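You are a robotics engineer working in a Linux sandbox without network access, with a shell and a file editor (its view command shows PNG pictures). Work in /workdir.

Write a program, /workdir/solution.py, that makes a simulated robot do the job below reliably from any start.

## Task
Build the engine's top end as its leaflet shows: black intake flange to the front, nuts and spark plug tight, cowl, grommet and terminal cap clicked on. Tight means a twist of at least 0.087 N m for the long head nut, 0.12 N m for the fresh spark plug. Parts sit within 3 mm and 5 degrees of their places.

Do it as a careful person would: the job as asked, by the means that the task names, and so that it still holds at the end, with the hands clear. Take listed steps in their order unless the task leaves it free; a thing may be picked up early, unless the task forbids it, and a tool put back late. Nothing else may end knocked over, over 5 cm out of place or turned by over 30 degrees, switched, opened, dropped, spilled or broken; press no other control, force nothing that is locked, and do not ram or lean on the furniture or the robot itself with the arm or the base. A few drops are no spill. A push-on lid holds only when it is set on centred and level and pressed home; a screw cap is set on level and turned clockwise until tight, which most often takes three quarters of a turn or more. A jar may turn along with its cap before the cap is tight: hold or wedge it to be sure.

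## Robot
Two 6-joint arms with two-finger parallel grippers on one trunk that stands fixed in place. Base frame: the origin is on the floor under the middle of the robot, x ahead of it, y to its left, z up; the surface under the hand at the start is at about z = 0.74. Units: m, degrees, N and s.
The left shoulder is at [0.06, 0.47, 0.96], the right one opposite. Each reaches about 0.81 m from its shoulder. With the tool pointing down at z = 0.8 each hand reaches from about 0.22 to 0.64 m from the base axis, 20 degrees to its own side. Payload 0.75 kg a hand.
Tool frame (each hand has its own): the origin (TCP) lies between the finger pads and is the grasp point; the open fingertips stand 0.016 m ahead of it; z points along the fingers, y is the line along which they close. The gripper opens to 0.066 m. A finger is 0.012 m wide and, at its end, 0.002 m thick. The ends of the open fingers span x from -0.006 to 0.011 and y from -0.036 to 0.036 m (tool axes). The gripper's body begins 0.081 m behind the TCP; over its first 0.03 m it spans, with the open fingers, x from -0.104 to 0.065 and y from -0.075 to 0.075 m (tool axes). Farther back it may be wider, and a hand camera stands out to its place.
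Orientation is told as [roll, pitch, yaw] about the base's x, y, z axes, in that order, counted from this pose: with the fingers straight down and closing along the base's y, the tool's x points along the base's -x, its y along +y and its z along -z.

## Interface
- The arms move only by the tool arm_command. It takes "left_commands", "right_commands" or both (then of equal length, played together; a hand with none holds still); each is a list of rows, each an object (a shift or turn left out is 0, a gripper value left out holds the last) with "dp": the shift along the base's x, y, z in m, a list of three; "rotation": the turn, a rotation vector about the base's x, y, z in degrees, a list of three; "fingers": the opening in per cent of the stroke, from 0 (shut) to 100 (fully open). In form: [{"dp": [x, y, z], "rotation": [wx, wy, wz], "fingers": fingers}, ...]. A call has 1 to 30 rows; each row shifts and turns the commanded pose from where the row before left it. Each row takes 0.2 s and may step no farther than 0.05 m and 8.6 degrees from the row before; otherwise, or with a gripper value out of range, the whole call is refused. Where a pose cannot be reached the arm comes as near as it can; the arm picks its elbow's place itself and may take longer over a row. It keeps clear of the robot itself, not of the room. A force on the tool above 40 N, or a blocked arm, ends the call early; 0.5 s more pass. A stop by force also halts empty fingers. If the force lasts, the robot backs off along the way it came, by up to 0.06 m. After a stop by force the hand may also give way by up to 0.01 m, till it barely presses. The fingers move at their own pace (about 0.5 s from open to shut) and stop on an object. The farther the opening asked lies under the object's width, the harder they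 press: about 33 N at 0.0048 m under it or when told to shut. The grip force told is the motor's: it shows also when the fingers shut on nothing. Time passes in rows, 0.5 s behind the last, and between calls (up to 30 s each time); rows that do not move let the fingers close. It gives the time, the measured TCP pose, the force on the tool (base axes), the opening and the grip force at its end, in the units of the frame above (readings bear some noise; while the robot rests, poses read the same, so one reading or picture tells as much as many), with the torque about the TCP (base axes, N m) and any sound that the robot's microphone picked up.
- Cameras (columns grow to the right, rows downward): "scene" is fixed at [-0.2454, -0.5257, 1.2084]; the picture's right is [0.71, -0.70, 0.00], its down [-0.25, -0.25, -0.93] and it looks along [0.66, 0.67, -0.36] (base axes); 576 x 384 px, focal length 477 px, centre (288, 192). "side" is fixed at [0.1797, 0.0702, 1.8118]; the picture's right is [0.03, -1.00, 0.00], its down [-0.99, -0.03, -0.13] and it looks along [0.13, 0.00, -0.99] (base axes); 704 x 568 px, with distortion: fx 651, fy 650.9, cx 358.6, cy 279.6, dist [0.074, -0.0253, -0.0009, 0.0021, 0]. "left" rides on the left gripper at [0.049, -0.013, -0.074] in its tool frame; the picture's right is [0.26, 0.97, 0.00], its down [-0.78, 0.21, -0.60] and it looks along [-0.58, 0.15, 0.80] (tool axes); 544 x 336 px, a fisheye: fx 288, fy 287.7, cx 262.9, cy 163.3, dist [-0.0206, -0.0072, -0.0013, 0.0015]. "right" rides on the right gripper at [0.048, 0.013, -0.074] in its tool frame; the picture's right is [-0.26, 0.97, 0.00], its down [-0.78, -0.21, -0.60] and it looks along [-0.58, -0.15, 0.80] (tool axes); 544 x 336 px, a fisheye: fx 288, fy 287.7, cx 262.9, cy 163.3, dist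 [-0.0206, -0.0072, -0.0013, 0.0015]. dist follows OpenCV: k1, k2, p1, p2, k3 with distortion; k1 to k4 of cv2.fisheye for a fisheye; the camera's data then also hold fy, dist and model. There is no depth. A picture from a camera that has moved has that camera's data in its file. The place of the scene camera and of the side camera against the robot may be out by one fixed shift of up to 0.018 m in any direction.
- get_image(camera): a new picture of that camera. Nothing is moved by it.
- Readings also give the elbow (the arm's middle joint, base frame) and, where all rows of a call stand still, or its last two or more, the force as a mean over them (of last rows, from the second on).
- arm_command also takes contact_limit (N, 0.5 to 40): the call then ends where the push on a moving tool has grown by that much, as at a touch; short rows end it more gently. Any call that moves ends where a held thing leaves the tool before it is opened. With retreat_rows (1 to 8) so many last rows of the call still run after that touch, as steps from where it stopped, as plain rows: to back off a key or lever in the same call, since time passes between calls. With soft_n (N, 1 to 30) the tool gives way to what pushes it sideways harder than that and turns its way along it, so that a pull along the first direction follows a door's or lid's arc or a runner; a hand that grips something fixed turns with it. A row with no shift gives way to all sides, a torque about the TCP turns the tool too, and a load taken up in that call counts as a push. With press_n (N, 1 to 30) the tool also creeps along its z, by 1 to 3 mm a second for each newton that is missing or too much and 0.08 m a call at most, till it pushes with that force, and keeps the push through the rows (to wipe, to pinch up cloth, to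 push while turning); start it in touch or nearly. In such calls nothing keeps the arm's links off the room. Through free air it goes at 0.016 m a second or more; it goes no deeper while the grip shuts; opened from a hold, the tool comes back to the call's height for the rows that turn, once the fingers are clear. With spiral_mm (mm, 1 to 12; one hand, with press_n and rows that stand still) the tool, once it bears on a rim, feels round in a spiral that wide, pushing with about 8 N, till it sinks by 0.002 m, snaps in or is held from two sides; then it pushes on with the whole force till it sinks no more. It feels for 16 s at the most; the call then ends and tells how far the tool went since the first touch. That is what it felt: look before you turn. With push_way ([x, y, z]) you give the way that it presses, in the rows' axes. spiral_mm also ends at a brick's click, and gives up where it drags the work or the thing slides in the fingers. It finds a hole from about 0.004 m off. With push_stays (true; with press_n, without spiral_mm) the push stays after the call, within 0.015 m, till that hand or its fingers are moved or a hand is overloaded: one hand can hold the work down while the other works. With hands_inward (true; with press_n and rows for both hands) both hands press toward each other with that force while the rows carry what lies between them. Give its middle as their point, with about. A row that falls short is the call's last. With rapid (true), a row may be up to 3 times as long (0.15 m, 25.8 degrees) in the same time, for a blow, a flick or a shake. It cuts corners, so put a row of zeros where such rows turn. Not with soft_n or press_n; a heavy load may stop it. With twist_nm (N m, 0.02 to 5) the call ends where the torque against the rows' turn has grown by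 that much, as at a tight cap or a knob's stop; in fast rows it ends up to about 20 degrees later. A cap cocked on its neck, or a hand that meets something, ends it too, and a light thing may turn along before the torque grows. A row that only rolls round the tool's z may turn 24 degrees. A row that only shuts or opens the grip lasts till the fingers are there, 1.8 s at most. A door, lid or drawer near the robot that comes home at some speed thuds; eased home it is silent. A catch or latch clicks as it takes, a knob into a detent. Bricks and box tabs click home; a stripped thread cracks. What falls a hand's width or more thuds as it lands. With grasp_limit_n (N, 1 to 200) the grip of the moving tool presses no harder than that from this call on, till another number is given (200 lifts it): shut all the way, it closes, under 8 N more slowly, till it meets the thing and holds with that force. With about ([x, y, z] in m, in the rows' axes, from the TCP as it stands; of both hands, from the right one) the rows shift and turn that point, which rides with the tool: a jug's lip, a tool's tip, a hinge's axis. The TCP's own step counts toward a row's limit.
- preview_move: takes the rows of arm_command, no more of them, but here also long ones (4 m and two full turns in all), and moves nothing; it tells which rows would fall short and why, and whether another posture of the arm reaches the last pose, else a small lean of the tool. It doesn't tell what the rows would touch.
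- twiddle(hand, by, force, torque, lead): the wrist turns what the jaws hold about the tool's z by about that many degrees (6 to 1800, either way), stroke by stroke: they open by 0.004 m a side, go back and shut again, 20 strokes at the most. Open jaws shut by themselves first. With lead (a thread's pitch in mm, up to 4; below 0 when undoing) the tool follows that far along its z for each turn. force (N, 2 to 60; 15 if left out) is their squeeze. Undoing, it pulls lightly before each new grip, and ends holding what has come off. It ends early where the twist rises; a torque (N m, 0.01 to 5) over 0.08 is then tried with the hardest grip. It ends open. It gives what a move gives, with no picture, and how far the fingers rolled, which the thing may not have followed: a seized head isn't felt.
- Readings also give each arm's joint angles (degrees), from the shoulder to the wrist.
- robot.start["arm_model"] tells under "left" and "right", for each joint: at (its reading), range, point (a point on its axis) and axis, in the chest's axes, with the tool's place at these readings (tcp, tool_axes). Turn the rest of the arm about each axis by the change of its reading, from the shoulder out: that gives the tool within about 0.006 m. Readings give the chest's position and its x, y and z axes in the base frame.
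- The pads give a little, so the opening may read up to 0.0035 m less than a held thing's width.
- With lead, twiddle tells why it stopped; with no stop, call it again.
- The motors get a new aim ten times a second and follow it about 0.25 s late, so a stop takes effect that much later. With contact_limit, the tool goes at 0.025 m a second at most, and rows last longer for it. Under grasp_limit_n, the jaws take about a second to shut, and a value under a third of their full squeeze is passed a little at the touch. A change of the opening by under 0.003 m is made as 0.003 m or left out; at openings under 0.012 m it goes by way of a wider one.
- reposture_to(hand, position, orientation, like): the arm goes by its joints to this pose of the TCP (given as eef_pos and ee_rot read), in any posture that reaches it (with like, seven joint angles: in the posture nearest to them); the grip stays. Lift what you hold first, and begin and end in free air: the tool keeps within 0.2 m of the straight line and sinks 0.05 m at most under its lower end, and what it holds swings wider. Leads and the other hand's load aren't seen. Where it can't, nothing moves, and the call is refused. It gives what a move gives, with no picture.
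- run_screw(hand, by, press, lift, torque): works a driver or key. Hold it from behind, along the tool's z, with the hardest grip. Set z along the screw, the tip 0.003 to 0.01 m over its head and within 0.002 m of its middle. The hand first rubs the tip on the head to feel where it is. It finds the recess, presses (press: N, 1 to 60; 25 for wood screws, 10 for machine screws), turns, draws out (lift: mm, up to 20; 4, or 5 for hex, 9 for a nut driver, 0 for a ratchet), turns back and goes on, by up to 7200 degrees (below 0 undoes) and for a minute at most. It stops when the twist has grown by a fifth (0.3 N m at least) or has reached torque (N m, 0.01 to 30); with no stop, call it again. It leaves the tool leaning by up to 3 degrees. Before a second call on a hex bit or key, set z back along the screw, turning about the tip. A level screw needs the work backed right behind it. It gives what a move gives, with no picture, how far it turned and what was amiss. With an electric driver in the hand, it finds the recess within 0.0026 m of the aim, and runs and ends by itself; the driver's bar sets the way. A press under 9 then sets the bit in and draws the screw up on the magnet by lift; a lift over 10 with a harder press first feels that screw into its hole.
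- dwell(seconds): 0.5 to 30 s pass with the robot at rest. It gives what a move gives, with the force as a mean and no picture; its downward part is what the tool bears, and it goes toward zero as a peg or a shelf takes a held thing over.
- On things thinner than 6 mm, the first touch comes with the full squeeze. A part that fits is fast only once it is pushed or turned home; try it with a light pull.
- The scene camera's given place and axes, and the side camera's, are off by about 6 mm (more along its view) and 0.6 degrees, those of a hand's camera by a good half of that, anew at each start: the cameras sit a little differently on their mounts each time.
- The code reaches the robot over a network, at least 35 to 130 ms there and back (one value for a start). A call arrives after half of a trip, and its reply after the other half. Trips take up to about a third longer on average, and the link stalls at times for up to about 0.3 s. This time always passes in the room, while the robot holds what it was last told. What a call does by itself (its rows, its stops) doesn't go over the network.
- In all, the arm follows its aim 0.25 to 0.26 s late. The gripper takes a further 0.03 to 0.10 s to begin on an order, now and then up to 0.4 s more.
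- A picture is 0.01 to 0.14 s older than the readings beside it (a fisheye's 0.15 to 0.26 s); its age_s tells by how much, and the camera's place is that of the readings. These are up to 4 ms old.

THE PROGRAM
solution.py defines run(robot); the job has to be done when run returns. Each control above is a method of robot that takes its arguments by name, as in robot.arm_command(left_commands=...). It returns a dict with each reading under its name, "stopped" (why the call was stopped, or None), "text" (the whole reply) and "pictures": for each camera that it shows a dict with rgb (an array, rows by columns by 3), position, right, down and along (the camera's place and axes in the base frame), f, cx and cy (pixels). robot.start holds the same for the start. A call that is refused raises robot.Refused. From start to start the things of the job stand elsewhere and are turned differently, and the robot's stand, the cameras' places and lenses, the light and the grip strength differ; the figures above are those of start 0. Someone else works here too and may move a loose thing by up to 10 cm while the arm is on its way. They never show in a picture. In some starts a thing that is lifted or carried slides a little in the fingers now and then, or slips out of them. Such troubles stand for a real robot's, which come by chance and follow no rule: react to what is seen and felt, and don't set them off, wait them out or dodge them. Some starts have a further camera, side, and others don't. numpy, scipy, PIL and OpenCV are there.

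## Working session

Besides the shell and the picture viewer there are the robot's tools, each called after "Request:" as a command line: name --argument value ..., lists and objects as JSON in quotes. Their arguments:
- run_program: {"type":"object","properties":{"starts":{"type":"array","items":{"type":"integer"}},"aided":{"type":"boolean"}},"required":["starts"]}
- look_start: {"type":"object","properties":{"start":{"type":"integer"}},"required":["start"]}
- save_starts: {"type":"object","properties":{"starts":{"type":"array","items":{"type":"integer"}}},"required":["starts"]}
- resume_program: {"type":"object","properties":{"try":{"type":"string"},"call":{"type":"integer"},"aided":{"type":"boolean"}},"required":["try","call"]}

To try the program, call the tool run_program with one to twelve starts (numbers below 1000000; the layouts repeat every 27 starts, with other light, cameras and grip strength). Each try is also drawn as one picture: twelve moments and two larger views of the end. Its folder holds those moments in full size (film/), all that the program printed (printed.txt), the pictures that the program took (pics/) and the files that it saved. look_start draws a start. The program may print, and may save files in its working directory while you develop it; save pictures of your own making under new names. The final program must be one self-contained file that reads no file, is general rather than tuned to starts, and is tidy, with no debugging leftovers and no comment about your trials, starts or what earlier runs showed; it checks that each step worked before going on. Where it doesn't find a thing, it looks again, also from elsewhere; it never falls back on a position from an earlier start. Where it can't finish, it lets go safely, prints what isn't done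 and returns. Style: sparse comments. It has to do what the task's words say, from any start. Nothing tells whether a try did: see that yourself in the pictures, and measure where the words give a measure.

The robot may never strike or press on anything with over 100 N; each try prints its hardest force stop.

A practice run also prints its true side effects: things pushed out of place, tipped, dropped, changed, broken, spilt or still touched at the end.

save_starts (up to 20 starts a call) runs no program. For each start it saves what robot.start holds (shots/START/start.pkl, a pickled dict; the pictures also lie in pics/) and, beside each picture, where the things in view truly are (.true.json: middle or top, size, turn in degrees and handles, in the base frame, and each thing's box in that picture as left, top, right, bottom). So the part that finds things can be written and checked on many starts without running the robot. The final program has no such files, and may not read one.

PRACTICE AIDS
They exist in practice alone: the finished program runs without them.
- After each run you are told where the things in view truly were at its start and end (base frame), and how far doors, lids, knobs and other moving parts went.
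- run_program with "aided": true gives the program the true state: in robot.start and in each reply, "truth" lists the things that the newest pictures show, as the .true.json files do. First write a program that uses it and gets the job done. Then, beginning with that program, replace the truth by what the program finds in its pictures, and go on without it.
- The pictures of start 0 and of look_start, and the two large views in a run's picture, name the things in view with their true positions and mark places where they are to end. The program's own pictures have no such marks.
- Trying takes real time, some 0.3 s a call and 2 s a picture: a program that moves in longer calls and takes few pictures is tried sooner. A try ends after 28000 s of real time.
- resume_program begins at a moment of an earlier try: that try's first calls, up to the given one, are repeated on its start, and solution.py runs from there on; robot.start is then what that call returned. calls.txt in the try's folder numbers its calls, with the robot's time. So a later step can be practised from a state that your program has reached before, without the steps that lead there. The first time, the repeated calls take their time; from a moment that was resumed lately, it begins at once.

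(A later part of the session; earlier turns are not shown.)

```bash
cd /workdir; cat w/src/f_room.py w/src/g_find.py w/src/h_start.py
```

```text
# ---------------------------------------------------------------- keeping clear

def skin(solids, pitch):
    """Points spread over the faces of four-sided solids."""
    points = []
    for solid in solids:
        low, high = solid.corners[:4], solid.corners[4:]
        for t in np.linspace(0, 1, int(norm(high - low).max() / pitch) + 2):
            ring = low + t * (high - low)
            for a, b in zip(ring, np.roll(ring, -1, 0)):
                points.append(np.linspace(a, b, int(norm(b - a) / pitch) + 1, endpoint=False))
    return np.concatenate(points)


PALM_SOLIDS = [Solid(rectangle(76, 150), -135, -79, show=''), Solid(rectangle(36, 66, x=50), -115, -78, show=''),
               Solid(rectangle(70, 56, x=-70), -150, -88, show=''), Solid(rectangle(70, 70), -230, -135, show='')]
PALM = skin(PALM_SOLIDS, 18)
BALLS = np.array([(0, 0, -5, 38), (0, 35, -55, 38), (0, -35, -55, 38), (0, 45, -105, 45), (0, -45, -105, 45),
                  (-72, 0, -115, 45), (45, 0, -92, 38), (0, 0, -165, 48)], float)


@lru_cache
def finger_skin(gap, pitch):
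    return skin(finger_solids(gap), pitch)


def hand_shape(gap):
    return Shape(*finger_solids(gap, 's'), *PALM_SOLIDS)


def forearm(arm, Q):
    elbow, wrist, _ = (arm.base @ T for T in links(Q))
    t = np.linspace(0, 1, 9)[:, None]
    return elbow[..., None, :3, 3] * t + wrist[..., None, :3, 3] * (1 - t)


def balls(arm, Q):
    return np.concatenate([carry(arm.calibration.hand(Q), BALLS[:, :3]), forearm(arm, Q)], -2), np.r_[BALLS[:, 3], [45] * 9]


def apart(arm, Q, other, q=None):
    """Room between this arm, at each of the readings Q, and the other."""
    (here, r), (there, s) = balls(arm, Q), balls(other, other.q if q is None else q)
    return (norm(here[..., None, :] - there) - r[:, None] - s).min((-1, -2))


def widened(image, radius):
    return cv2.dilate(image, cv2.getStructuringElement(cv2.MORPH_ELLIPSE, (2 * radius + 1,) * 2))


class Relief:
    """The height of everything on the table on a 1 mm grid, and how deep the robot would reach into it."""
    CORNER, SIZE = np.array([-400, -480]), (840, 1120)

    def __init__(self, bodies, floor):
        self.heights = floor.copy()
        for body in bodies:
            for solid in body.shape.solids:
                corners, T = carry(body.pose, solid.corners), body.pose @ solid.place
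                cells = np.clip(corners[:, :2] - self.CORNER, 0, np.array(self.SIZE) - 2)
                (x0, y0), (x1, y1) = cells.min(0).astype(int), cells.max(0).astype(int) + 2
                mask = np.zeros((x1 - x0, y1 - y0), np.uint8)
                cv2.fillConvexPoly(mask, cv2.convexHull(np.round(cells - [x0, y0]).astype(np.int32)[:, ::-1].copy()), 1)
                if lean(T) < 10 and solid.holes and solid.holes[0][2] > 10:
                    cv2.circle(mask, tuple(np.round(T[:2, 3] - self.CORNER - [x0, y0]).astype(int)[::-1].tolist()), int(solid.holes[0][2]), 0, -1)
                patch = self.heights[x0:x1, y0:y1]
                patch[mask > 0] = np.maximum(patch[mask > 0], corners[:, 2].max())
        self.maps = {0: self.heights}

    def depth(self, points, margin):
        if margin not in self.maps:
            self.maps[margin] = widened(self.heights, margin)
        i = np.clip(np.nan_to_num(points[..., :2] - self.CORNER + 0.5), 0, np.array(self.SIZE) - 1).astype(np.int32)
        return np.maximum(self.maps[margin][i[..., 0], i[..., 1]] - points[..., 2], 0).max(-1)

    def arm_depth(self, arm, Q, margin=0):
        palm = carry(arm.calibration.hand(Q), PALM) - [0, 0, 4 + margin]
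        return np.maximum(self.depth(palm, 10 + margin), self.depth(forearm(arm, Q) - [0, 0, 40 + margin], 36))

    def reach_depth(self, arm, Q, margin):
        """The same for the whole arm with its fingers and its load."""
        points = finger_skin(round(arm.gap), 9)
        if arm.held:
            points = np.r_[points, carry(arm.held.local, arm.held.shape.corners[::2])]
        fingers = carry(arm.calibration.hand(Q), points) - [0, 0, margin]
        return np.maximum(self.depth(fingers, 4 + margin), self.arm_depth(arm, Q, margin))


def raised(q, height):
    """Joint readings with the hand that much higher, drawn in where the arm would have to stretch."""
    T = shift(z=height) @ links(q)[2]
    wrist = T[:3, 3] - HAND * T[:3, 2]
    T[:2, 3] -= unit(wrist[:2]) * max(0, norm(wrist[:2]) - np.sqrt(max(590 ** 2 - wrist[2] ** 2, 0)))
    up = joints_for(T)
    return np.clip(np.where(np.abs(up - q) < 60, up, q), JOINT_LOW + 3, JOINT_HIGH - 3) if height else q


def route(arm, goal, relief):
    """Way points to the goal by the joints, and how near the way comes to anything."""
    start, best = arm.q, None
    for first, last in sorted(np.ndindex(5, 5), key=sum):
        stops = [start, raised(start, 55 * first), raised(goal, 55 * last), goal]
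        Q = np.concatenate([arm.arc(b, a, pace=0.5) for a, b in zip(stops, stops[1:])])
        gap = apart(arm, Q, arm.rig.other(arm))
        risk = np.maximum(relief.reach_depth(arm, Q, 1), -gap)
        cost = 30 * risk.sum() + relief.reach_depth(arm, Q, 14).sum() + np.maximum(25 - gap, 0).sum() + 0.5 * len(Q)
        if best is None or cost < best[0]:
            best = cost, stops, risk[2:-2].max(initial=0)
        if cost <= 0.5 * len(Q):
            break
    return best[1:]


def travel(arm, goal, relief):
    stops, risk = route(arm, goal, relief)
    if risk > 6:
        raise Trouble(f'the {arm.side} arm has no free way')
    pace, arm.drift = 0.7 if arm.held else 1.0, np.eye(4)
    if not arm.follow(np.concatenate([arm.arc(b, a, pace) for a, b in zip(stops, stops[1:]) if np.abs(a - b).max() > 0.01] or [[goal]])):
        raise Trouble(f'the {arm.side} arm was stopped on its way')
    arm.resync(goal)


# ---------------------------------------------------------------- finding things

CELL = 2
GROUND = np.stack(np.meshgrid(*[np.arange(c, c + n, CELL) for c, n in zip(Relief.CORNER, Relief.SIZE)], indexing='ij'), -1)


def cell(point):
    return tuple(np.clip(np.round((point[:2] - Relief.CORNER) / CELL).astype(int), 0, np.array(GROUND.shape[:2]) - 1))


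def footprints(views):
    """The cells of the table that the views show, and those of them where something stands."""
    seen, bare = np.zeros((2,) + GROUND.shape[:2])
    for view in views:
        near = norm(GROUND - view.eye[:2]) < 330
        points = np.c_[GROUND[near], np.full(near.sum(), 3)]
        uv, weight = view.project(points), norm(points - view.eye) ** -2.0
        seen[near] += weight * view.shows(uv)
        bare[near] += weight * view.at(view.bare, uv)
    return seen > 0, (seen > 0) & (bare <= 0.35 * seen)


def covered(bodies, margin=0):
    mask = np.zeros(GROUND.shape[:2], np.uint8)
    for body in bodies:
        for solid in body.shape.solids:
            cells = (carry(body.pose, solid.corners)[:, :2] - Relief.CORNER) / CELL
            cv2.fillConvexPoly(mask, cv2.convexHull(np.round(cells[:, ::-1]).astype(np.int32)), 1)
    return widened(mask, margin // CELL) > 0


def nearest_views(views, point, count):
    around = point + np.r_[np.eye(3), -np.eye(3)] * 4
    views = sorted(views, key=lambda view: norm(view.eye - point))
    return list(islice((view for view in views if view.shows(view.project(around)).all()), count))


def neighbours(bodies, point, reach=130):
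    return [body for body in bodies if norm(body.pose[:2, 3] - point[:2]) < reach]


def play(kind):
    return min(7 + kind.radius / 5, 14)


def slid(part, views, blockers):
    """Slides a part over the table to where its edges match the views best. Gives that match."""
    grid = square_grid(play(part.kind), play(part.kind) / 11)
    total, count = np.zeros(grid.shape[:2], np.float32), 10
    for view in views:
        edges = view.outline(part, blockers)
        if len(edges) > 8:
            here, *moved = view.project(part.middle + [[0, 0, 0], [1, 0, 0], [0, 1, 0]])
            scores = view.matches(part.pose, edges, grid @ (moved - here)).astype(np.float32)
            total += len(edges) * (scores + cv2.dilate(scores, np.ones((3, 3), np.uint8))) / 2
            count += len(edges)
    part.local = shift(*grid.reshape(-1, 2)[total.argmax()]) @ part.local
    return total.max() / count


def fit(part, views, blockers, loose, reach=0, anchors=()):
    """Fits a resting part to the views. Gives the share of its edges that they confirm."""
    free = {view.hand: (view.hand.local, spread(0.12, 0.5)) for view in views}
    free[part] = part.local, loose
    pairs = dict.fromkeys((view, body) for view in views for body in [part, *anchors])
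    support, _ = refine(pairs, free, blockers, (9, 7, 6, 5)[4 - reach:] + (4, 3, 2, 1.5, 1.5))
    return share({pair: value for pair, value in support.items() if pair[1] is part})


def has_its_colour(part, views):
    """Whether the middling colour just inside a part's edges is that of its kind."""
    tints = [np.zeros((1, 3))]
    for view in views:
        edges = view.outline(part)
        P = carry(part.pose, edges[:, :3])
        side = unit(np.cross(P - view.eye, edges[:, 3:] @ part.pose[:3, :3].T))
        P = np.r_[P + 1.5 * side, P - 1.5 * side]
        tints.append(view.at(view.tints, view.project(P[hidden(part, P + 60 * unit(P - view.eye), view.eye)])))
    wanted = part.kind.tint
    return (np.abs(np.median(np.concatenate(tints), 0) - wanted) < [0.7, 0.15, 0.12] + [0, 0.3, 0.45] * np.abs(wanted)).all()


def intake_evidence(barrel, views, blockers):
    """Above 0 where the views show the orange intake port on the side where the barrel's frame has it."""
    total = 0.0
    for side in 1, -1:
        port = carry(barrel.pose, [(-34.5 * side, y, 24 + z) for y, z in circle(2, count=4)])
        for view in views:
            facing, uv = unit(view.eye - port[0]) @ barrel.pose[:3, 0] * -side, view.project(port)
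            if facing > 0.3 and view.shows(uv).all() and not any(hidden(b, port, view.eye).any() for b in blockers if b is not barrel):
                _, red, blue = view.at(view.tints, uv).mean(0)
                total += side * facing * np.clip(red - blue - 0.35, -0.3, 0.6)
    return total


def placements(kind, ground):
    """Every way that a thing of this kind could rest on these cells, roughly."""
    half = int(max(kind.radius, kind.height) / CELL) + 2
    i, j = cell(np.zeros(2))
    for rest in kind.rests:
        outline = covered([Part(kind, rest)])[i - half:i + half + 1, j - half:j + half + 1].astype(np.float32)
        cover = cv2.filter2D(ground.astype(np.float32), -1, outline / outline.sum(), borderType=cv2.BORDER_CONSTANT)
        points, cover = GROUND[cover > 0.5], cv2.GaussianBlur(cover, (0, 0), 2)[cover > 0.5]
        while len(points):
            point = points[cover.argmax()]
            yield shift(*point) @ rest
            others = np.abs(points - point).max(1) > 1.3 * play(kind)
            others &= (cover > cover.max() - 0.1) | (norm(points - point) > 0.8 * half * CELL)
            points, cover = points[others], cover[others]


def rests_on(part, relief):
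    """Whether a part would lie on what is under it, neither sunk into it nor in the air."""
    points = carry(part.pose, part.shape.corners * [0.6, 0.6, 1])
    return relief.depth(points, 0) < 2.5 and relief.depth(points - [0, 0, 4], 0) > 0


def detect(kind, poses, views, bodies, allowed, count=1):
    """The best things of this kind that the views show near these poses, each with the share of its edges that show."""
    slides = []
    for pose in poses:
        part = Part(kind, pose)
        score = slid(part, nearest_views(views, part.middle, 3), neighbours(bodies, part.middle, 90) * (kind is RAILS))
        slides.append((score, part))
    fitted, hands = [], [view.hand.local for view in views]
    for _, part in sorted(slides, key=lambda s: -s[0])[:100 * count]:
        if len(fitted) < 6 + 5 * count and sum(norm(part.middle - other.middle) < 8 for _, other in fitted) < 5 and allowed(part):
            seen_by = nearest_views(views, part.middle, 4)
            loose = spread([6, 6, 5] if kind.height < 3 else [1.5, 1.5, 5], [3, 3, 0.6])
            fitted.append((fit(part, seen_by, neighbours(bodies, part.middle), loose) if seen_by else 0, part))
            for view, hand in zip(views, hands):
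                view.hand.local = hand
    best = []
    for support, part in sorted(fitted, key=lambda f: -f[0]):
        if support > kind.sure and all(norm((part.middle - other.middle)[:2]) > 1.5 * kind.radius for _, other in best):
            best.append((support, part))
    return best[:count]


def opened(mask, radius):
    disc = cv2.getStructuringElement(cv2.MORPH_ELLIPSE, (2 * (radius // CELL) + 1,) * 2)
    return cv2.morphologyEx(mask.astype(np.uint8), cv2.MORPH_OPEN, disc) > 0


def without_shadows(taken, known):
    """The taken cells but for the known ones and the scraps that hang on to these."""
    labels = cv2.connectedComponents(opened(taken & ~known, 4).astype(np.uint8))[1]
    scraps = np.unique(labels[widened(known.astype(np.uint8), 2) > 0])
    scraps = scraps[(scraps > 0) & (np.bincount(labels.ravel())[scraps] < 300)]
    return taken & ~known & ~np.isin(labels, scraps)


def behind_the_rim(taken):
    x, y = np.moveaxis(GROUND, -1, 0)
    rim = (taken[:, np.abs(y[0]) < 300].mean(1) > 0.8) & (x[:, 0] < -180)
    return x > x[rim, 0].max(initial=-999)


def on_table(taken):
    """The cells that belong neither to the table's surroundings nor to a leaflet."""
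    vast = cv2.morphologyEx(taken.astype(np.uint8), cv2.MORPH_OPEN, np.ones((41, 61), np.uint8))
    return (widened(vast, 7) == 0) & behind_the_rim(taken)


def clutter_heights(unknown, body_front):
    """Heights to keep above, for cells that hold unknown things: wider things count as higher, and leaflets lean back."""
    x = GROUND[..., 0]
    things = (opened(unknown, 4) & behind_the_rim(unknown)).astype(np.uint8)
    heights = np.where(things, np.minimum(8 + 2.3 * CELL * cv2.distanceTransform(things, cv2.DIST_L2, 3), 60), -0.5)
    walls = cv2.morphologyEx(things * (x > 100), cv2.MORPH_CLOSE, np.ones((1, 41), np.uint8))
    walls = np.maximum.accumulate(cv2.morphologyEx(walls, cv2.MORPH_OPEN, np.ones((11, 61), np.uint8)), 0)
    heights = np.where(walls, np.clip(2.3 * CELL * np.cumsum(walls, 0), heights, 280), heights)
    heights[x < body_front] = 98
    return np.kron(heights, np.ones((CELL, CELL))).astype(np.float32)


# ---------------------------------------------------------------- getting to know the arms

def fit_fingers(arm):
    """Finds where the camera truly sits against the fingers."""
    views = []
    for gap in WIDE, 34:
        arm.fingers(gap)
        views.append(arm.look())
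    arm.fingers(WIDE)
    hand = Frame(np.eye(4))
    camera, pairs = Frame(arm.mount, parent=hand), []
    for view in views:
        view.camera = camera
        view.clear[3:-3, 3:-3] = True
        pairs.append((view, Frame(np.eye(4), finger_lines(view.gap), hand)))
    best, expected = (0.0, arm.mount), {camera: (arm.mount, spread(1.0, 4.0))}
    for guess in np.r_[np.zeros((1, 3)), 4 * np.eye(3), -4 * np.eye(3)]:
        camera.local = shift(*guess) @ arm.mount
        support, _ = refine(pairs, expected, reaches=(24, 18, 14, 10, 8, 6, 4, 3, 2, 1.5, 1.5))
        best = max(best, (share(support), camera.local), key=lambda b: b[0])
        if best[0] > 0.85:
            break
    if best[0] > 0.7:
        arm.mount = best[1]
    return best[0] > 0.7


def fit_view(view, bodies, blockers=(), reach=6, turns=(0,)):
    """Corrects the hand's pose in a view by things whose places are known. Gives the support and the information."""
    start, best = view.hand.local, None
    edges = np.concatenate([np.c_[carry(b.pose, e[:, :3]), e[:, 3:] @ b.pose[:3, :3].T]
                            for b in bodies for e in [view.outline(b, list(bodies) + list(blockers))]])
    if len(edges) < 30:
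        return 0.0, np.zeros((6, 6))
    middle, eye, shifts = edges[:, :3].mean(0), view.eye, square_grid(reach).reshape(-1, 2)

    def swung(T, rotation):
        return shift(*eye) @ nudged(np.eye(4), np.r_[rotation, 0, 0, 0]) @ shift(*-eye) @ T
    for angle in turns:
        view.hand.local = swung(start, unit(middle - eye) * angle)
        scores, here = view.matches(np.eye(4), edges, shifts), view.project(middle)
        if best is None or scores.max() > best[0]:
            there = here + shifts[scores.argmax()]
            best = scores.max(), swung(view.hand.local, np.degrees(np.cross(view.ray(there), view.ray(here))))
    view.hand.local = best[1]
    loose = spread(reach / 8, reach / 3)
    reaches = (8, 6, 5) * (reach > 20) + (4, 3, 2, 1.5, 1.5)
    support, information = refine([(view, b) for b in bodies], {view.hand: (start, loose)}, blockers, reaches)
    return share(support), information


def camera_poses(arm, target, distances, elevations, azimuths, rolls):
    """Hand poses whose camera has the target just clear of the fingertips, and the numbers that made each."""
    grid = np.stack(np.meshgrid(distances, elevations, azimuths, rolls, indexing='ij'), -1).reshape(-1, 4)
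    way = unit(TIP + [8, 0, 10] - arm.mount[:3, 3])
    aim = np.eye(4)
    aim[:3, :3] = np.array([np.cross([0, 1, 0], way), np.cross(way, np.cross([0, 1, 0], way)), way])
    aim[:3, :3] = unit(aim[:3, :3])
    back = np.zeros((len(grid), 4, 4)) + np.eye(4)
    back[:, 2, 3] = -grid[:, 0]
    return tool_pose(target, grid[:, 2], 90 - grid[:, 1], grid[:, 3]) @ back @ aim @ shift(*-arm.mount[:3, 3]), grid


def aim(arm, target, distance, elevation, azimuth, roll=0):
    """Looks at the target from above all things, as nearly from there as the arm can."""
    azimuth += heading(np.subtract(target, arm.base[:3, 3]))
    poses, grid = camera_poses(arm, target, distance + np.array([0, 30, 60]), elevation + np.arange(-24, 25, 6),
                               azimuth + np.arange(-20, 21, 10), [roll])
    Q = arm.calibration.joints(poses)
    cost = norm((grid - [distance, elevation, azimuth, roll]) / [3, 1, 1, 1])
    cost[(joint_margin(Q) < 4) | (poses[:, 2, 3] < STUD_TOP + 45)] = np.inf
    if np.isinf(cost.min()):
        return None
    arm.follow(arm.arc(Q[cost.argmin()]))
    return arm.look()


def blue_patches(view):
    """Middle and size of each blue patch on the table, the largest first."""
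    _, red, blue = np.moveaxis(view.tints, -1, 0)
    mask = ((blue - red > 0.75) & (blue > 0.35) & view.clear).astype(np.uint8)
    count, labels = cv2.connectedComponents(cv2.dilate(mask, np.ones((15, 15), np.uint8)))
    for k in np.argsort(-np.bincount(labels[mask > 0], minlength=count))[:4]:
        uv = np.argwhere((labels == k) & (mask > 0))[:, ::-1]
        if len(uv) > 120:
            middle, size, _ = cv2.minAreaRect(view.on_level(uv, 5)[:, :2].astype(np.float32))
            if norm(np.array(middle)) < 240:
                yield np.array(middle), size


def find_engine(arm, engine):
    """Sets the world frame by the engine on its blue plate."""
    targets, tried = [(0, 20), (-60, -80), (-60, 120), (80, -80), (80, 120)], []
    while targets:
        tried.append(targets.pop(0))
        view = aim(arm, (*tried[-1], 0), 400, 55, 0)
        for middle, size in blue_patches(view) if view else []:
            if norm(np.subtract(tried, middle)).min() > 20:
                targets.insert(0, middle)
            if 85 < min(size) and max(size) < 165:
                start, moved = view.hand.local, shift(*[9.75, 0] - middle)
                view.hand.local = moved @ start
                support, information = fit_view(view, [engine], reach=30, turns=np.arange(-12, 13, 3))
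                if support > 0.55:
                    arm.calibration = Calibration(moved @ arm.calibration.shoulder)
                    arm.calibration.learn(view.q, view.hand.local, information)
                    return True
                view.hand.local = start
    return False


def calibrate(arm, engine):
    for place in ((300, 55, 0, 0), (260, 65, 30, 0), (260, 60, -30, 0), (240, 75, 0, 60), (240, 75, 0, -60), (230, 45, 20, 20),
                  (230, 40, -25, -20), (210, 55, 45, 0), (300, 35, 0, 0), (210, 55, -45, 0), (190, 50, 0, 0)):
        view = aim(arm, (0, 0, 85), *place)
        if view:
            early = len(arm.calibration.sights) < 6
            support, information = fit_view(view, [engine], reach=40 if early else 12, turns=np.arange(-6, 7, 3) if early else (0,))
            if support > 0.6:
                arm.calibration.learn(view.q, view.hand.local, information)
    return len(arm.calibration.sights) >= 7
```

```bash
cd /workdir; cat w/src/j_bench.py w/src/k_plan.py w/src/n_run.py
```

```text
# ---------------------------------------------------------------- the table

class Bench:
    """What is known of the table, and the looks that keep it known."""
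    WHOLE = [(x, y) for ys in ((80, 210, 340), (-40, -150, -260)) for i, x in enumerate((-160, -30, 100)) for y in ys[::(-1) ** i]]

    def __init__(self, rig):
        self.rig, self.engine, self.things = rig, Frame(np.eye(4), CRANKCASE), []
        self.unknown, self.unseen = np.ones((2,) + GROUND.shape[:2], bool)
        self.last_seen = {}
        x = np.arange(Relief.SIZE[0]) + Relief.CORNER[0]
        self.floor = np.tile(np.clip(2.3 * (x[:, None] - 140), 70, 280), Relief.SIZE[1]).astype(np.float32)

    def bodies(self, without=()):
        return [self.engine] + [p for p in self.things if p.parent is None and p not in without]

    def stack(self):
        return [self.engine] + [p for p in self.things if p.mounted]

    def loose(self, *kinds):
        return [p for p in self.things if p.kind in kinds and not p.mounted]

    def relief(self, without=()):
        return Relief(self.bodies(without), self.floor)

    def forget(self, part):
        self.last_seen[part.kind] = part.middle[:2]
        self.things.remove(part)

    def park(self, arm):
        if np.abs(arm.q - arm.parked).max() > 3:
            travel(arm, arm.parked, self.relief())

    def vantage(self, arm, target, distance, elevation, azimuth, relief):
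        """Takes the best picture of the target that the arm can, the azimuth counted from its own side."""
        azimuth += heading(target - arm.base[:3, 3])
        poses, grid = camera_poses(arm, target, distance + np.array([0, 20, 45, 80, 130]), np.arange(20, 91, 5),
                                   azimuth + np.arange(-45, 46, 15), [0])
        Q = arm.calibration.joints(poses)
        cost = norm((grid - [distance, elevation, azimuth, 0]) / [2, 1, 1.5, 1]) + 999 * (joint_margin(Q) < 4)
        best = np.argsort(cost)[:min(150, (cost < 999).sum())]
        if len(best):
            best = best[(relief.reach_depth(arm, Q[best], 8) == 0) & (apart(arm, Q[best], self.rig.other(arm)) > 20)]
        for i in best[:40]:
            eye = carry(poses[i], arm.mount[:3, 3])
            if norm(target[:2]) < 50 or not any(hidden(body, target[None], eye).any() for body in self.stack()):
                travel(arm, Q[i], relief)
                return arm.look()
        return None

    def learn(self, view):
        """Improves an arm's calibration by a view that shows enough of the engine."""
        stack, hand = self.stack(), view.hand.local
        if sum(len(view.outline(body, stack)) for body in stack) > 120:
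            support, information = fit_view(view, stack, reach=8)
            if support > 0.6:
                view.arm.calibration.learn(view.q, view.hand.local, information)
                view.arm.trust(view)
                return True
        view.hand.local = hand
        return False

    def survey(self, spots, distance=280):
        """Looks down on these spots and takes in what stands round them."""
        views, relief = [], self.relief()
        for arm in self.rig.arms:
            mine = [spot for spot in spots if (spot[1] > 20) == (arm.side == 'left')]
            if mine:
                self.park(self.rig.other(arm))
                arm.fingers(WIDE)
            for i, spot in enumerate(mine):
                view = self.vantage(arm, np.r_[spot, 0.0], distance, 85, 30 * (-1) ** i, relief)
                if view:
                    self.learn(view)
                    views.append(view)
        for view in views:
            view.hand.local = view.arm.calibration.hand(view.q)
        self.take_in(views, np.min([norm(GROUND - spot) for spot in spots], 0) < 0.5 * distance)

    def take_in(self, views, area):
        seen, taken = footprints(views)
        self.unknown = np.where(seen & (area | self.unseen), taken, self.unknown) & ~covered([self.engine], 6)
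        self.unseen &= ~seen
        ground = taken & area & on_table(self.unknown)
        for kind in KINDS:
            missing = kind.count - sum(p.kind is kind for p in self.things)
            if missing:
                below = self.loose(*SHARES_GROUND.get(kind, ()))
                free = (ground | covered(below) & area) & ~covered(self.bodies(below), 4)
                surface = Relief(below, np.full(Relief.SIZE, -0.01, np.float32))

                def allowed(part):
                    return ((kind.radius > 15 or free[cell(part.middle)]) and (kind is not WASHER or rests_on(part, surface))
                            and has_its_colour(part, nearest_views(views, part.middle, 3)))
                found = detect(kind, placements(kind, free), views, self.bodies(), allowed, missing)
                log('found', kind.name, [(round(s, 2), np.round(p.middle), round(lean(p.pose))) for s, p in found])
                for _, thing in found:
                    if kind in (RAILS, RACK, BLOCK):
                        thing.local = shift(*thing.pose[:2, 3]) @ turn('z', heading(thing.pose[:, 0]))
                    self.things.append(thing)
        self.unknown = without_shadows(self.unknown, covered(self.bodies(), 8))
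        self.floor = clutter_heights(self.unknown, self.rig.left.base[0, 3] + 116)

    def searches(self, kind):
        """Ever more thorough sets of spots to look at, each with the distance to look from."""
        if kind in self.last_seen:
            yield self.last_seen.pop(kind) + 60 * np.array([(-1, -1), (-1, 1), (1, 1), (1, -1)]), 260
        yield self.WHOLE, 280
        count, _, stats, middles = cv2.connectedComponentsWithStats(opened(self.unknown, 2).astype(np.uint8))
        spots = [Relief.CORNER + CELL * middles[i, ::-1] for i in range(1, count) if 15 < stats[i, cv2.CC_STAT_AREA] < 2500]
        spots = sorted(spots, key=norm)[:8] + [carry(p.pose, [0, y, 0])[:2] for p in self.loose(*SHARES_GROUND.get(kind, ())) for y in (-45, 45)]
        for spot in spots:
            yield spot + 12 * np.array([(-1, 0), (0, 1), (1, 0)]), 170
        yield np.add(self.WHOLE, 45), 240

    def find(self, kind):
        """The loose parts of a kind, searched for where none is known."""
        for spots, distance in () if self.loose(kind) else self.searches(kind):
            self.survey(spots, distance)
            if self.loose(kind):
                break
        return self.loose(kind)

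    def examine(self, arm, part):
        """Takes close looks at a resting part and finds its pose anew."""
        kind, relief = part.kind, self.relief()
        self.park(self.rig.other(arm))
        arm.fingers(WIDE)
        views = [self.vantage(arm, part.middle, 135 + kind.radius, *way, relief) for way in ((55, 40), (80, -20))]
        views = [view for view in views if view]
        poses = [part.pose] + [shift(*part.middle[:2]) @ rest for rest in kind.rests]
        surface = Relief(self.bodies([part]), np.full(Relief.SIZE, -0.01, np.float32))
        found = detect(kind, poses, views, self.bodies([part]), lambda p: kind is not WASHER or rests_on(p, surface))
        log('examine', kind.name, arm.side, [(round(s, 2), p.middle - part.middle, round(lean(p.pose))) for s, p in found], error_of(found and found[0][1] or part))
        if not found:
            shot(views, [part], part)
            self.forget(part)
            raise Trouble(f'the {kind.name} is no longer where it was')
        part.local = found[0][1].local
        fit(part, views, neighbours(self.bodies(), part.middle), spread(3, [2, 2, 1]))
        shot(views, [part], part)
        if kind is BARREL:
            self.find_intake(arm, part, views, relief)
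        return views

    def find_intake(self, arm, barrel, views, relief):
        evidence = intake_evidence(barrel, views, self.bodies())
        for side in 0, 180, 35, 215, -35, 145:
            azimuth = wrapped(heading(barrel.pose[:, 0]) + side - heading(barrel.middle - arm.base[:3, 3]))
            if abs(evidence) < 0.25 and abs(azimuth) < 115:
                view = self.vantage(arm, barrel.middle, 180, 40, azimuth, relief)
                evidence += intake_evidence(barrel, [view] if view else [], self.bodies())
        log('intake', evidence)
        if evidence < 0:
            barrel.local = barrel.local @ turn('z', 180)


# ---------------------------------------------------------------- choosing grips

def effort(arm, tools, widths, rise, near, far):
    """The cost of having the tool at each of these poses, and of lifting it from there.

    The fingers must not reach into the relief near and should keep some way from the relief far.
    """
    Q = arm.calibration.joints(tools)
    margin = np.minimum(joint_margin(Q), joint_margin(arm.calibration.joints(shift(z=rise) @ tools)))
    cost = np.maximum(12 - margin, 0) ** 1.5 * 0.6 + np.maximum(np.abs(Q[..., 3]) - 45, 0) * 0.1 + np.abs(Q[..., 5]) * 0.02
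    cost = np.where((margin > 0) & (tools[..., 2, 2] < -0.2), cost, np.inf)
    for width in np.unique(widths):
        at = np.isfinite(cost) & (widths == width)
        if at.any():
            points = carry(tools[at], finger_skin(min(round(width) + 7, WIDE), 4))
            cost[at] += (15 * near.depth(points, 0) + 2 * far.depth(points, 2) + 0.6 * far.depth(points, 6)
                         + 6 * near.arm_depth(arm, Q[at]) + 0.6 * near.arm_depth(arm, Q[at], 10))
    return cost


def over_a_stroke(cost):
    """For costs at turns of 15 degrees: the worst on the way from each to 60 degrees clockwise of it."""
    return np.max([np.roll(cost, k, 0) for k in range(5)], 0)


EVERY_15 = turn('z', np.arange(0, 360, 15))


class Planner:
    """Finds the cheapest way to bring a part to its seat, at once or by setting it down for a new grip."""
    REGRIP = 35

    def __init__(self, bench, part, seat):
        self.bench, self.part, self.seat, self.kind = bench, part, seat, part.kind
        self.clear = bench.relief([part])

    def at_seat(self, arm, tools, widths):
        """The poses that the seat allows, and the cost of each with each of these grips."""
        seat, bench = self.seat, self.bench
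        pose = shift(z=seat.drop) @ seat.pose
        poses = pose @ (EVERY_15 if seat.lead else self.kind.turns)
        near = Relief(bench.bodies([self.part]) + [Part(self.kind, pose)] * (self.kind.radius > 15), bench.floor)
        far = self.clear if self.kind.radius < 15 else bench.relief([self.part] + bench.stack())
        cost = effort(arm, poses[:, None] @ tools, widths, seat.clear + 16 - pose[2, 3], near, far)
        return poses, over_a_stroke(cost) if seat.lead else cost

    def at_rest(self, arm):
        poses = self.part.pose @ self.kind.twins
        near = self.bench.relief() if self.kind.radius > 15 else self.clear
        return effort(arm, poses[:, None] @ self.kind.tools, self.kind.widths, 40, near, self.clear) + self.kind.costs

    def stages(self):
        """Places to set the part down, each as the poses that come to the same."""
        kind, bench = self.kind, self.bench
        if kind.height < 3:
            ribs = {RACK: RACK_RIBS, RAILS: RAIL_RIBS} if kind is WASHER else {RAILS: (-45, 45)}
            others = [p for p in bench.things if p is not self.part and p.kind not in (RACK, RAILS)]
            for pose in (holder.pose @ shift(0, y, RIB) for holder in bench.loose(*ribs) for y in ribs[holder.kind]):
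                if all(norm(p.middle - pose[:3, 3]) > p.kind.radius + kind.radius + 6 for p in others):
                    yield shift(*pose[:3, 3]) @ turn('z', heading(pose[:, 0])) @ kind.turns
            if kind is not WASHER:
                return
        room = cv2.distanceTransform((self.clear.heights < 1).astype(np.uint8), cv2.DIST_L2, 3)
        for x, y in np.ndindex(5, 10):
            points = square_grid(24, 8).reshape(-1, 2).astype(int) + (55 * x - 150, 60 * y - 260)
            gaps = room[tuple((points - Relief.CORNER).T)]
            if gaps.max() > kind.radius + 28:
                spot = shift(*points[np.minimum(gaps, kind.radius + 50).argmax()])
                yaws = range(0, 360, 45) if kind is BARREL else (0, 30) if kind.period == 60 else (0,)
                yield from (spot @ turn('z', yaw) @ kind.turns for yaw in yaws)
                if kind.lies and not kind.flips:
                    yield from (spot @ kind.lying(yaw) @ kind.turns for yaw in range(0, 360, 60))

    def at_stage(self, arm, poses, tools, widths):
        return effort(arm, poses[:, None] @ tools, widths, 30, self.clear, self.clear)

    def first_leg(self):
        """The cost of the whole way, and for its first leg the arm, the grip, the part's twin and the stage, if any."""
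        arms, kind = self.bench.rig.arms, self.kind
        start = np.array([self.at_rest(arm) for arm in arms])
        end = np.array([self.at_seat(arm, kind.tools, kind.widths)[1].min(0) for arm in arms])
        options = [(start.min(1) + end, None)]
        if options[0][0].min() > self.REGRIP + 15:
            for poses in self.stages():
                middle = np.array([self.at_stage(arm, poses, kind.tools, kind.widths).min(0) for arm in arms])
                options.append((start.min(1) + middle + (middle + kind.costs + end).min() + self.REGRIP, poses))
        cost, stage = min(options, key=lambda option: option[0].min())
        side, way = np.unravel_index(cost.argmin(), cost.shape)
        log('plan', kind.name, arms[side].side, 'cost %.0f direct %.0f' % (cost.min(), options[0][0].min()), 'pick %.0f' % start[side, :, way].min(), 'way', way, 'w', kind.widths[way], 'tilt %.0f' % lean(kind.tools[way] @ DOWN), '' if stage is None else 'stage %s lean %.0f' % (stage[0, :3, 3].round(), lean(stage[0])))
        return cost.min(), arms[side], way, kind.twins[start[side, :, way].argmin()], stage


# ---------------------------------------------------------------- the job

class Job:
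    def __init__(self, robot):
        self.rig = Rig(robot)
        self.bench, self.seats = Bench(self.rig), seats()

    def get_ready(self):
        for arm in self.rig.arms:
            arm.reset(arm.parked)
        for arm in self.rig.arms:
            if not (any(fit_fingers(arm) for _ in range(3)) and find_engine(arm, self.bench.engine) and calibrate(arm, self.bench.engine)):
                raise Trouble(f'the {arm.side} camera could not find the engine')
            self.bench.park(arm)
        self.bench.survey(Bench.WHOLE)

    def deliver(self, seat):
        """Takes a part one leg of its way: to a place for a new grip, or to its seat."""
        bench, kind = self.bench, seat.kind
        planners = [Planner(bench, part, seat) for part in bench.find(kind)]
        if not planners:
            raise Missing(f'the {kind.name} cannot be found')
        planner = min(planners, key=lambda p: min(p.at_rest(arm).min() for arm in self.rig.arms) - 100 * p.part.staged)
        part, looked = planner.part, {}
        cost, arm, way, twin, stage = planner.first_leg()
        while arm not in looked:
            looked[arm] = bench.examine(arm, part)
            cost, arm, way, twin, stage = planner.first_leg()
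        if np.isinf(cost):
            raise Trouble(f'no arm can take the {kind.name}')
        bench.park(self.rig.other(arm))
        part.local = part.local @ twin
        pick(bench, arm, part, way, looked[arm])
        grip = inverse(part.local)[None], kind.widths[[way]]
        if stage is not None:
            set_down(bench, arm, stage[planner.at_stage(arm, stage, *grip).argmin()])
            part.staged = True
            return
        poses, cost = planner.at_seat(arm, *grip)
        watcher = lower(bench, arm, seat, poses[cost.argmin()])
        release(arm)
        seat.part, part.mounted = part, True
        arm.fingers(WIDE)
        self.check(seat, [arm.look()] + ([watcher.look()] if watcher else []))

    def close_looks(self, seat):
        """A picture of the seat from each arm."""
        views, relief = [], self.bench.relief()
        for arm in self.rig.arms:
            self.bench.park(self.rig.other(arm))
            arm.fingers(WIDE)
            views.append(self.bench.vantage(arm, seat.pose[:3, 3] + [0, 0, 5], 130 + seat.kind.radius, 35, 0, relief))
        return [view for view in views if view]

    def check(self, seat, views):
        """Finds the seat's part in the views. Where it is not on its seat, it counts as loose again or as lost."""
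        part, kind, stack = seat.part, seat.kind, self.bench.stack()
        anchors = [body for body in stack if body is not part]
        refine([(view, body) for view in views for body in anchors], {view.hand: (view.hand.local, spread(0.25, 0.8)) for view in views}, stack)
        level = seat.pose @ turn('z', heading(part.pose[:, 0]))
        guesses = [level, part.pose] + [shift(z=z) @ level for z in (2, seat.drop)]
        if seat.lead:
            guesses = [guess @ turn('z', yaw) for guess in guesses for yaw in (0, 20, 40)]
        best = -1, None
        for guess in guesses:
            part.local = guess
            support = share(refine([(view, part) for view in views], {part: (guess, spread([1.5, 1.5, 5], 1))}, stack)[0])
            best = (support, part.local) if support > best[0] + 0.02 else best
        support, part.local = best
        shot(views, stack, part)
        miss = part.pose[:3, 3] - seat.pose[:3, 3]
        log('check', kind.name, '%.2f' % support, miss.round(1), 'lean %.1f yaw %.0f' % (lean(part.pose), heading(part.pose[:, 0])), error_of(part))
        seen = support > 0.7 * kind.sure
        if not (seen and norm(miss[:2]) < 3 and miss[2] < seat.drop + 2.5 and lean(part.pose) < (25 if kind.height < 3 else 7)):
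            seat.part, part.mounted = None, False
            if not seen:
                self.bench.forget(part)
            raise Trouble(f'the {kind.name} is not on its seat')
        return miss[2]

    def secure(self, seat):
        """Tightens the seat's part or clicks it on, where it needs that. True once it holds."""
        if seat.lead:
            tight = tighten(self.bench, seat)
            return self.check(seat, self.close_looks(seat)) < 1.2 and tight
        if seat.kind in PRESS_GAP:
            for limit in 27, 34:
                press_home(self.bench, seat, limit)
                if self.rig.clicks > seat.clicks:
                    break
            self.check(seat, self.close_looks(seat))
            if self.rig.clicks == seat.clicks:
                seat.part.mounted, seat.part = False, None
                return False
        return True

    def free_hands(self, seat):
        """After trouble: sets down what is still held, or writes it off as lost."""
        for arm in self.rig.arms:
            part = arm.held
            if part and not arm.slipped:
                if norm(part.pose[:2, 3]) < 50:
                    lift(arm, max(seat.clear + 14 - part.foot, 5))
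                planner, grip = Planner(self.bench, part, seat), (inverse(part.local)[None], np.array([arm.gap]))
                poses = np.concatenate(list(planner.stages()) or [part.pose[None]])
                cost = planner.at_stage(arm, poses, *grip)[:, 0] + 0.02 * norm(poses[:, :2, 3] - part.pose[:2, 3])
                set_down(self.bench, arm, poses[cost.argmin()], look=False)
            elif part:
                part.local, part.parent, arm.held, arm.slipped = part.pose, None, None, False
                arm.fingers(arm.held_gap + 8)
                lift(arm, 30)
                if norm((part.pose - seat.pose)[:2, 3]) < 8:
                    part.local = shift(z=seat.drop) @ seat.pose @ turn('z', heading(part.pose[:, 0]))
                    seat.part, part.mounted = part, True
                    self.check(seat, self.close_looks(seat))
                else:
                    self.bench.forget(part)

    def mount(self, seat):
        below = [s.part for s in self.seats if s.done and s.kind is CENTRED_ON.get(seat.kind)]
        if below:
            seat.pose[:2, 3] = below[0].pose[:2, 3]
        for _ in range(14):
            try:
                self.free_hands(seat)
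                if seat.part is None:
                    seat.clicks = self.rig.clicks
                    self.deliver(seat)
                if seat.part and self.secure(seat):
                    seat.done = True
                    return
            except Missing:
                raise
            except Trouble as trouble:
                log('TROUBLE', trouble)
                print(f'Trying again: {trouble}.')
        raise Trouble(f'the {seat.kind.name} could not be fitted')

    def stand_clear(self):
        seat = next((seat for seat in self.seats if not seat.done), self.seats[-1])
        for step in [lambda: self.free_hands(seat)] * 2 + [lambda arm=arm: self.bench.park(arm) for arm in self.rig.arms]:
            try:
                step()
            except Trouble as trouble:
                print(f'While standing clear: {trouble}.')


CENTRED_ON = {PLUG: HEAD, COWL: HEAD, GROMMET: COWL, CAP: PLUG}


def run(robot):
    job = Job(robot)
    try:
        job.get_ready()
        for seat in job.seats:
            job.mount(seat)
    except Trouble as trouble:
        print(f'Stopped: {trouble}.')
    job.stand_clear()
    left = [seat.kind.name for seat in job.seats if not seat.done]
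    print('Not done: ' + ', '.join(left) + '.' if left else 'The top end is built.')
```

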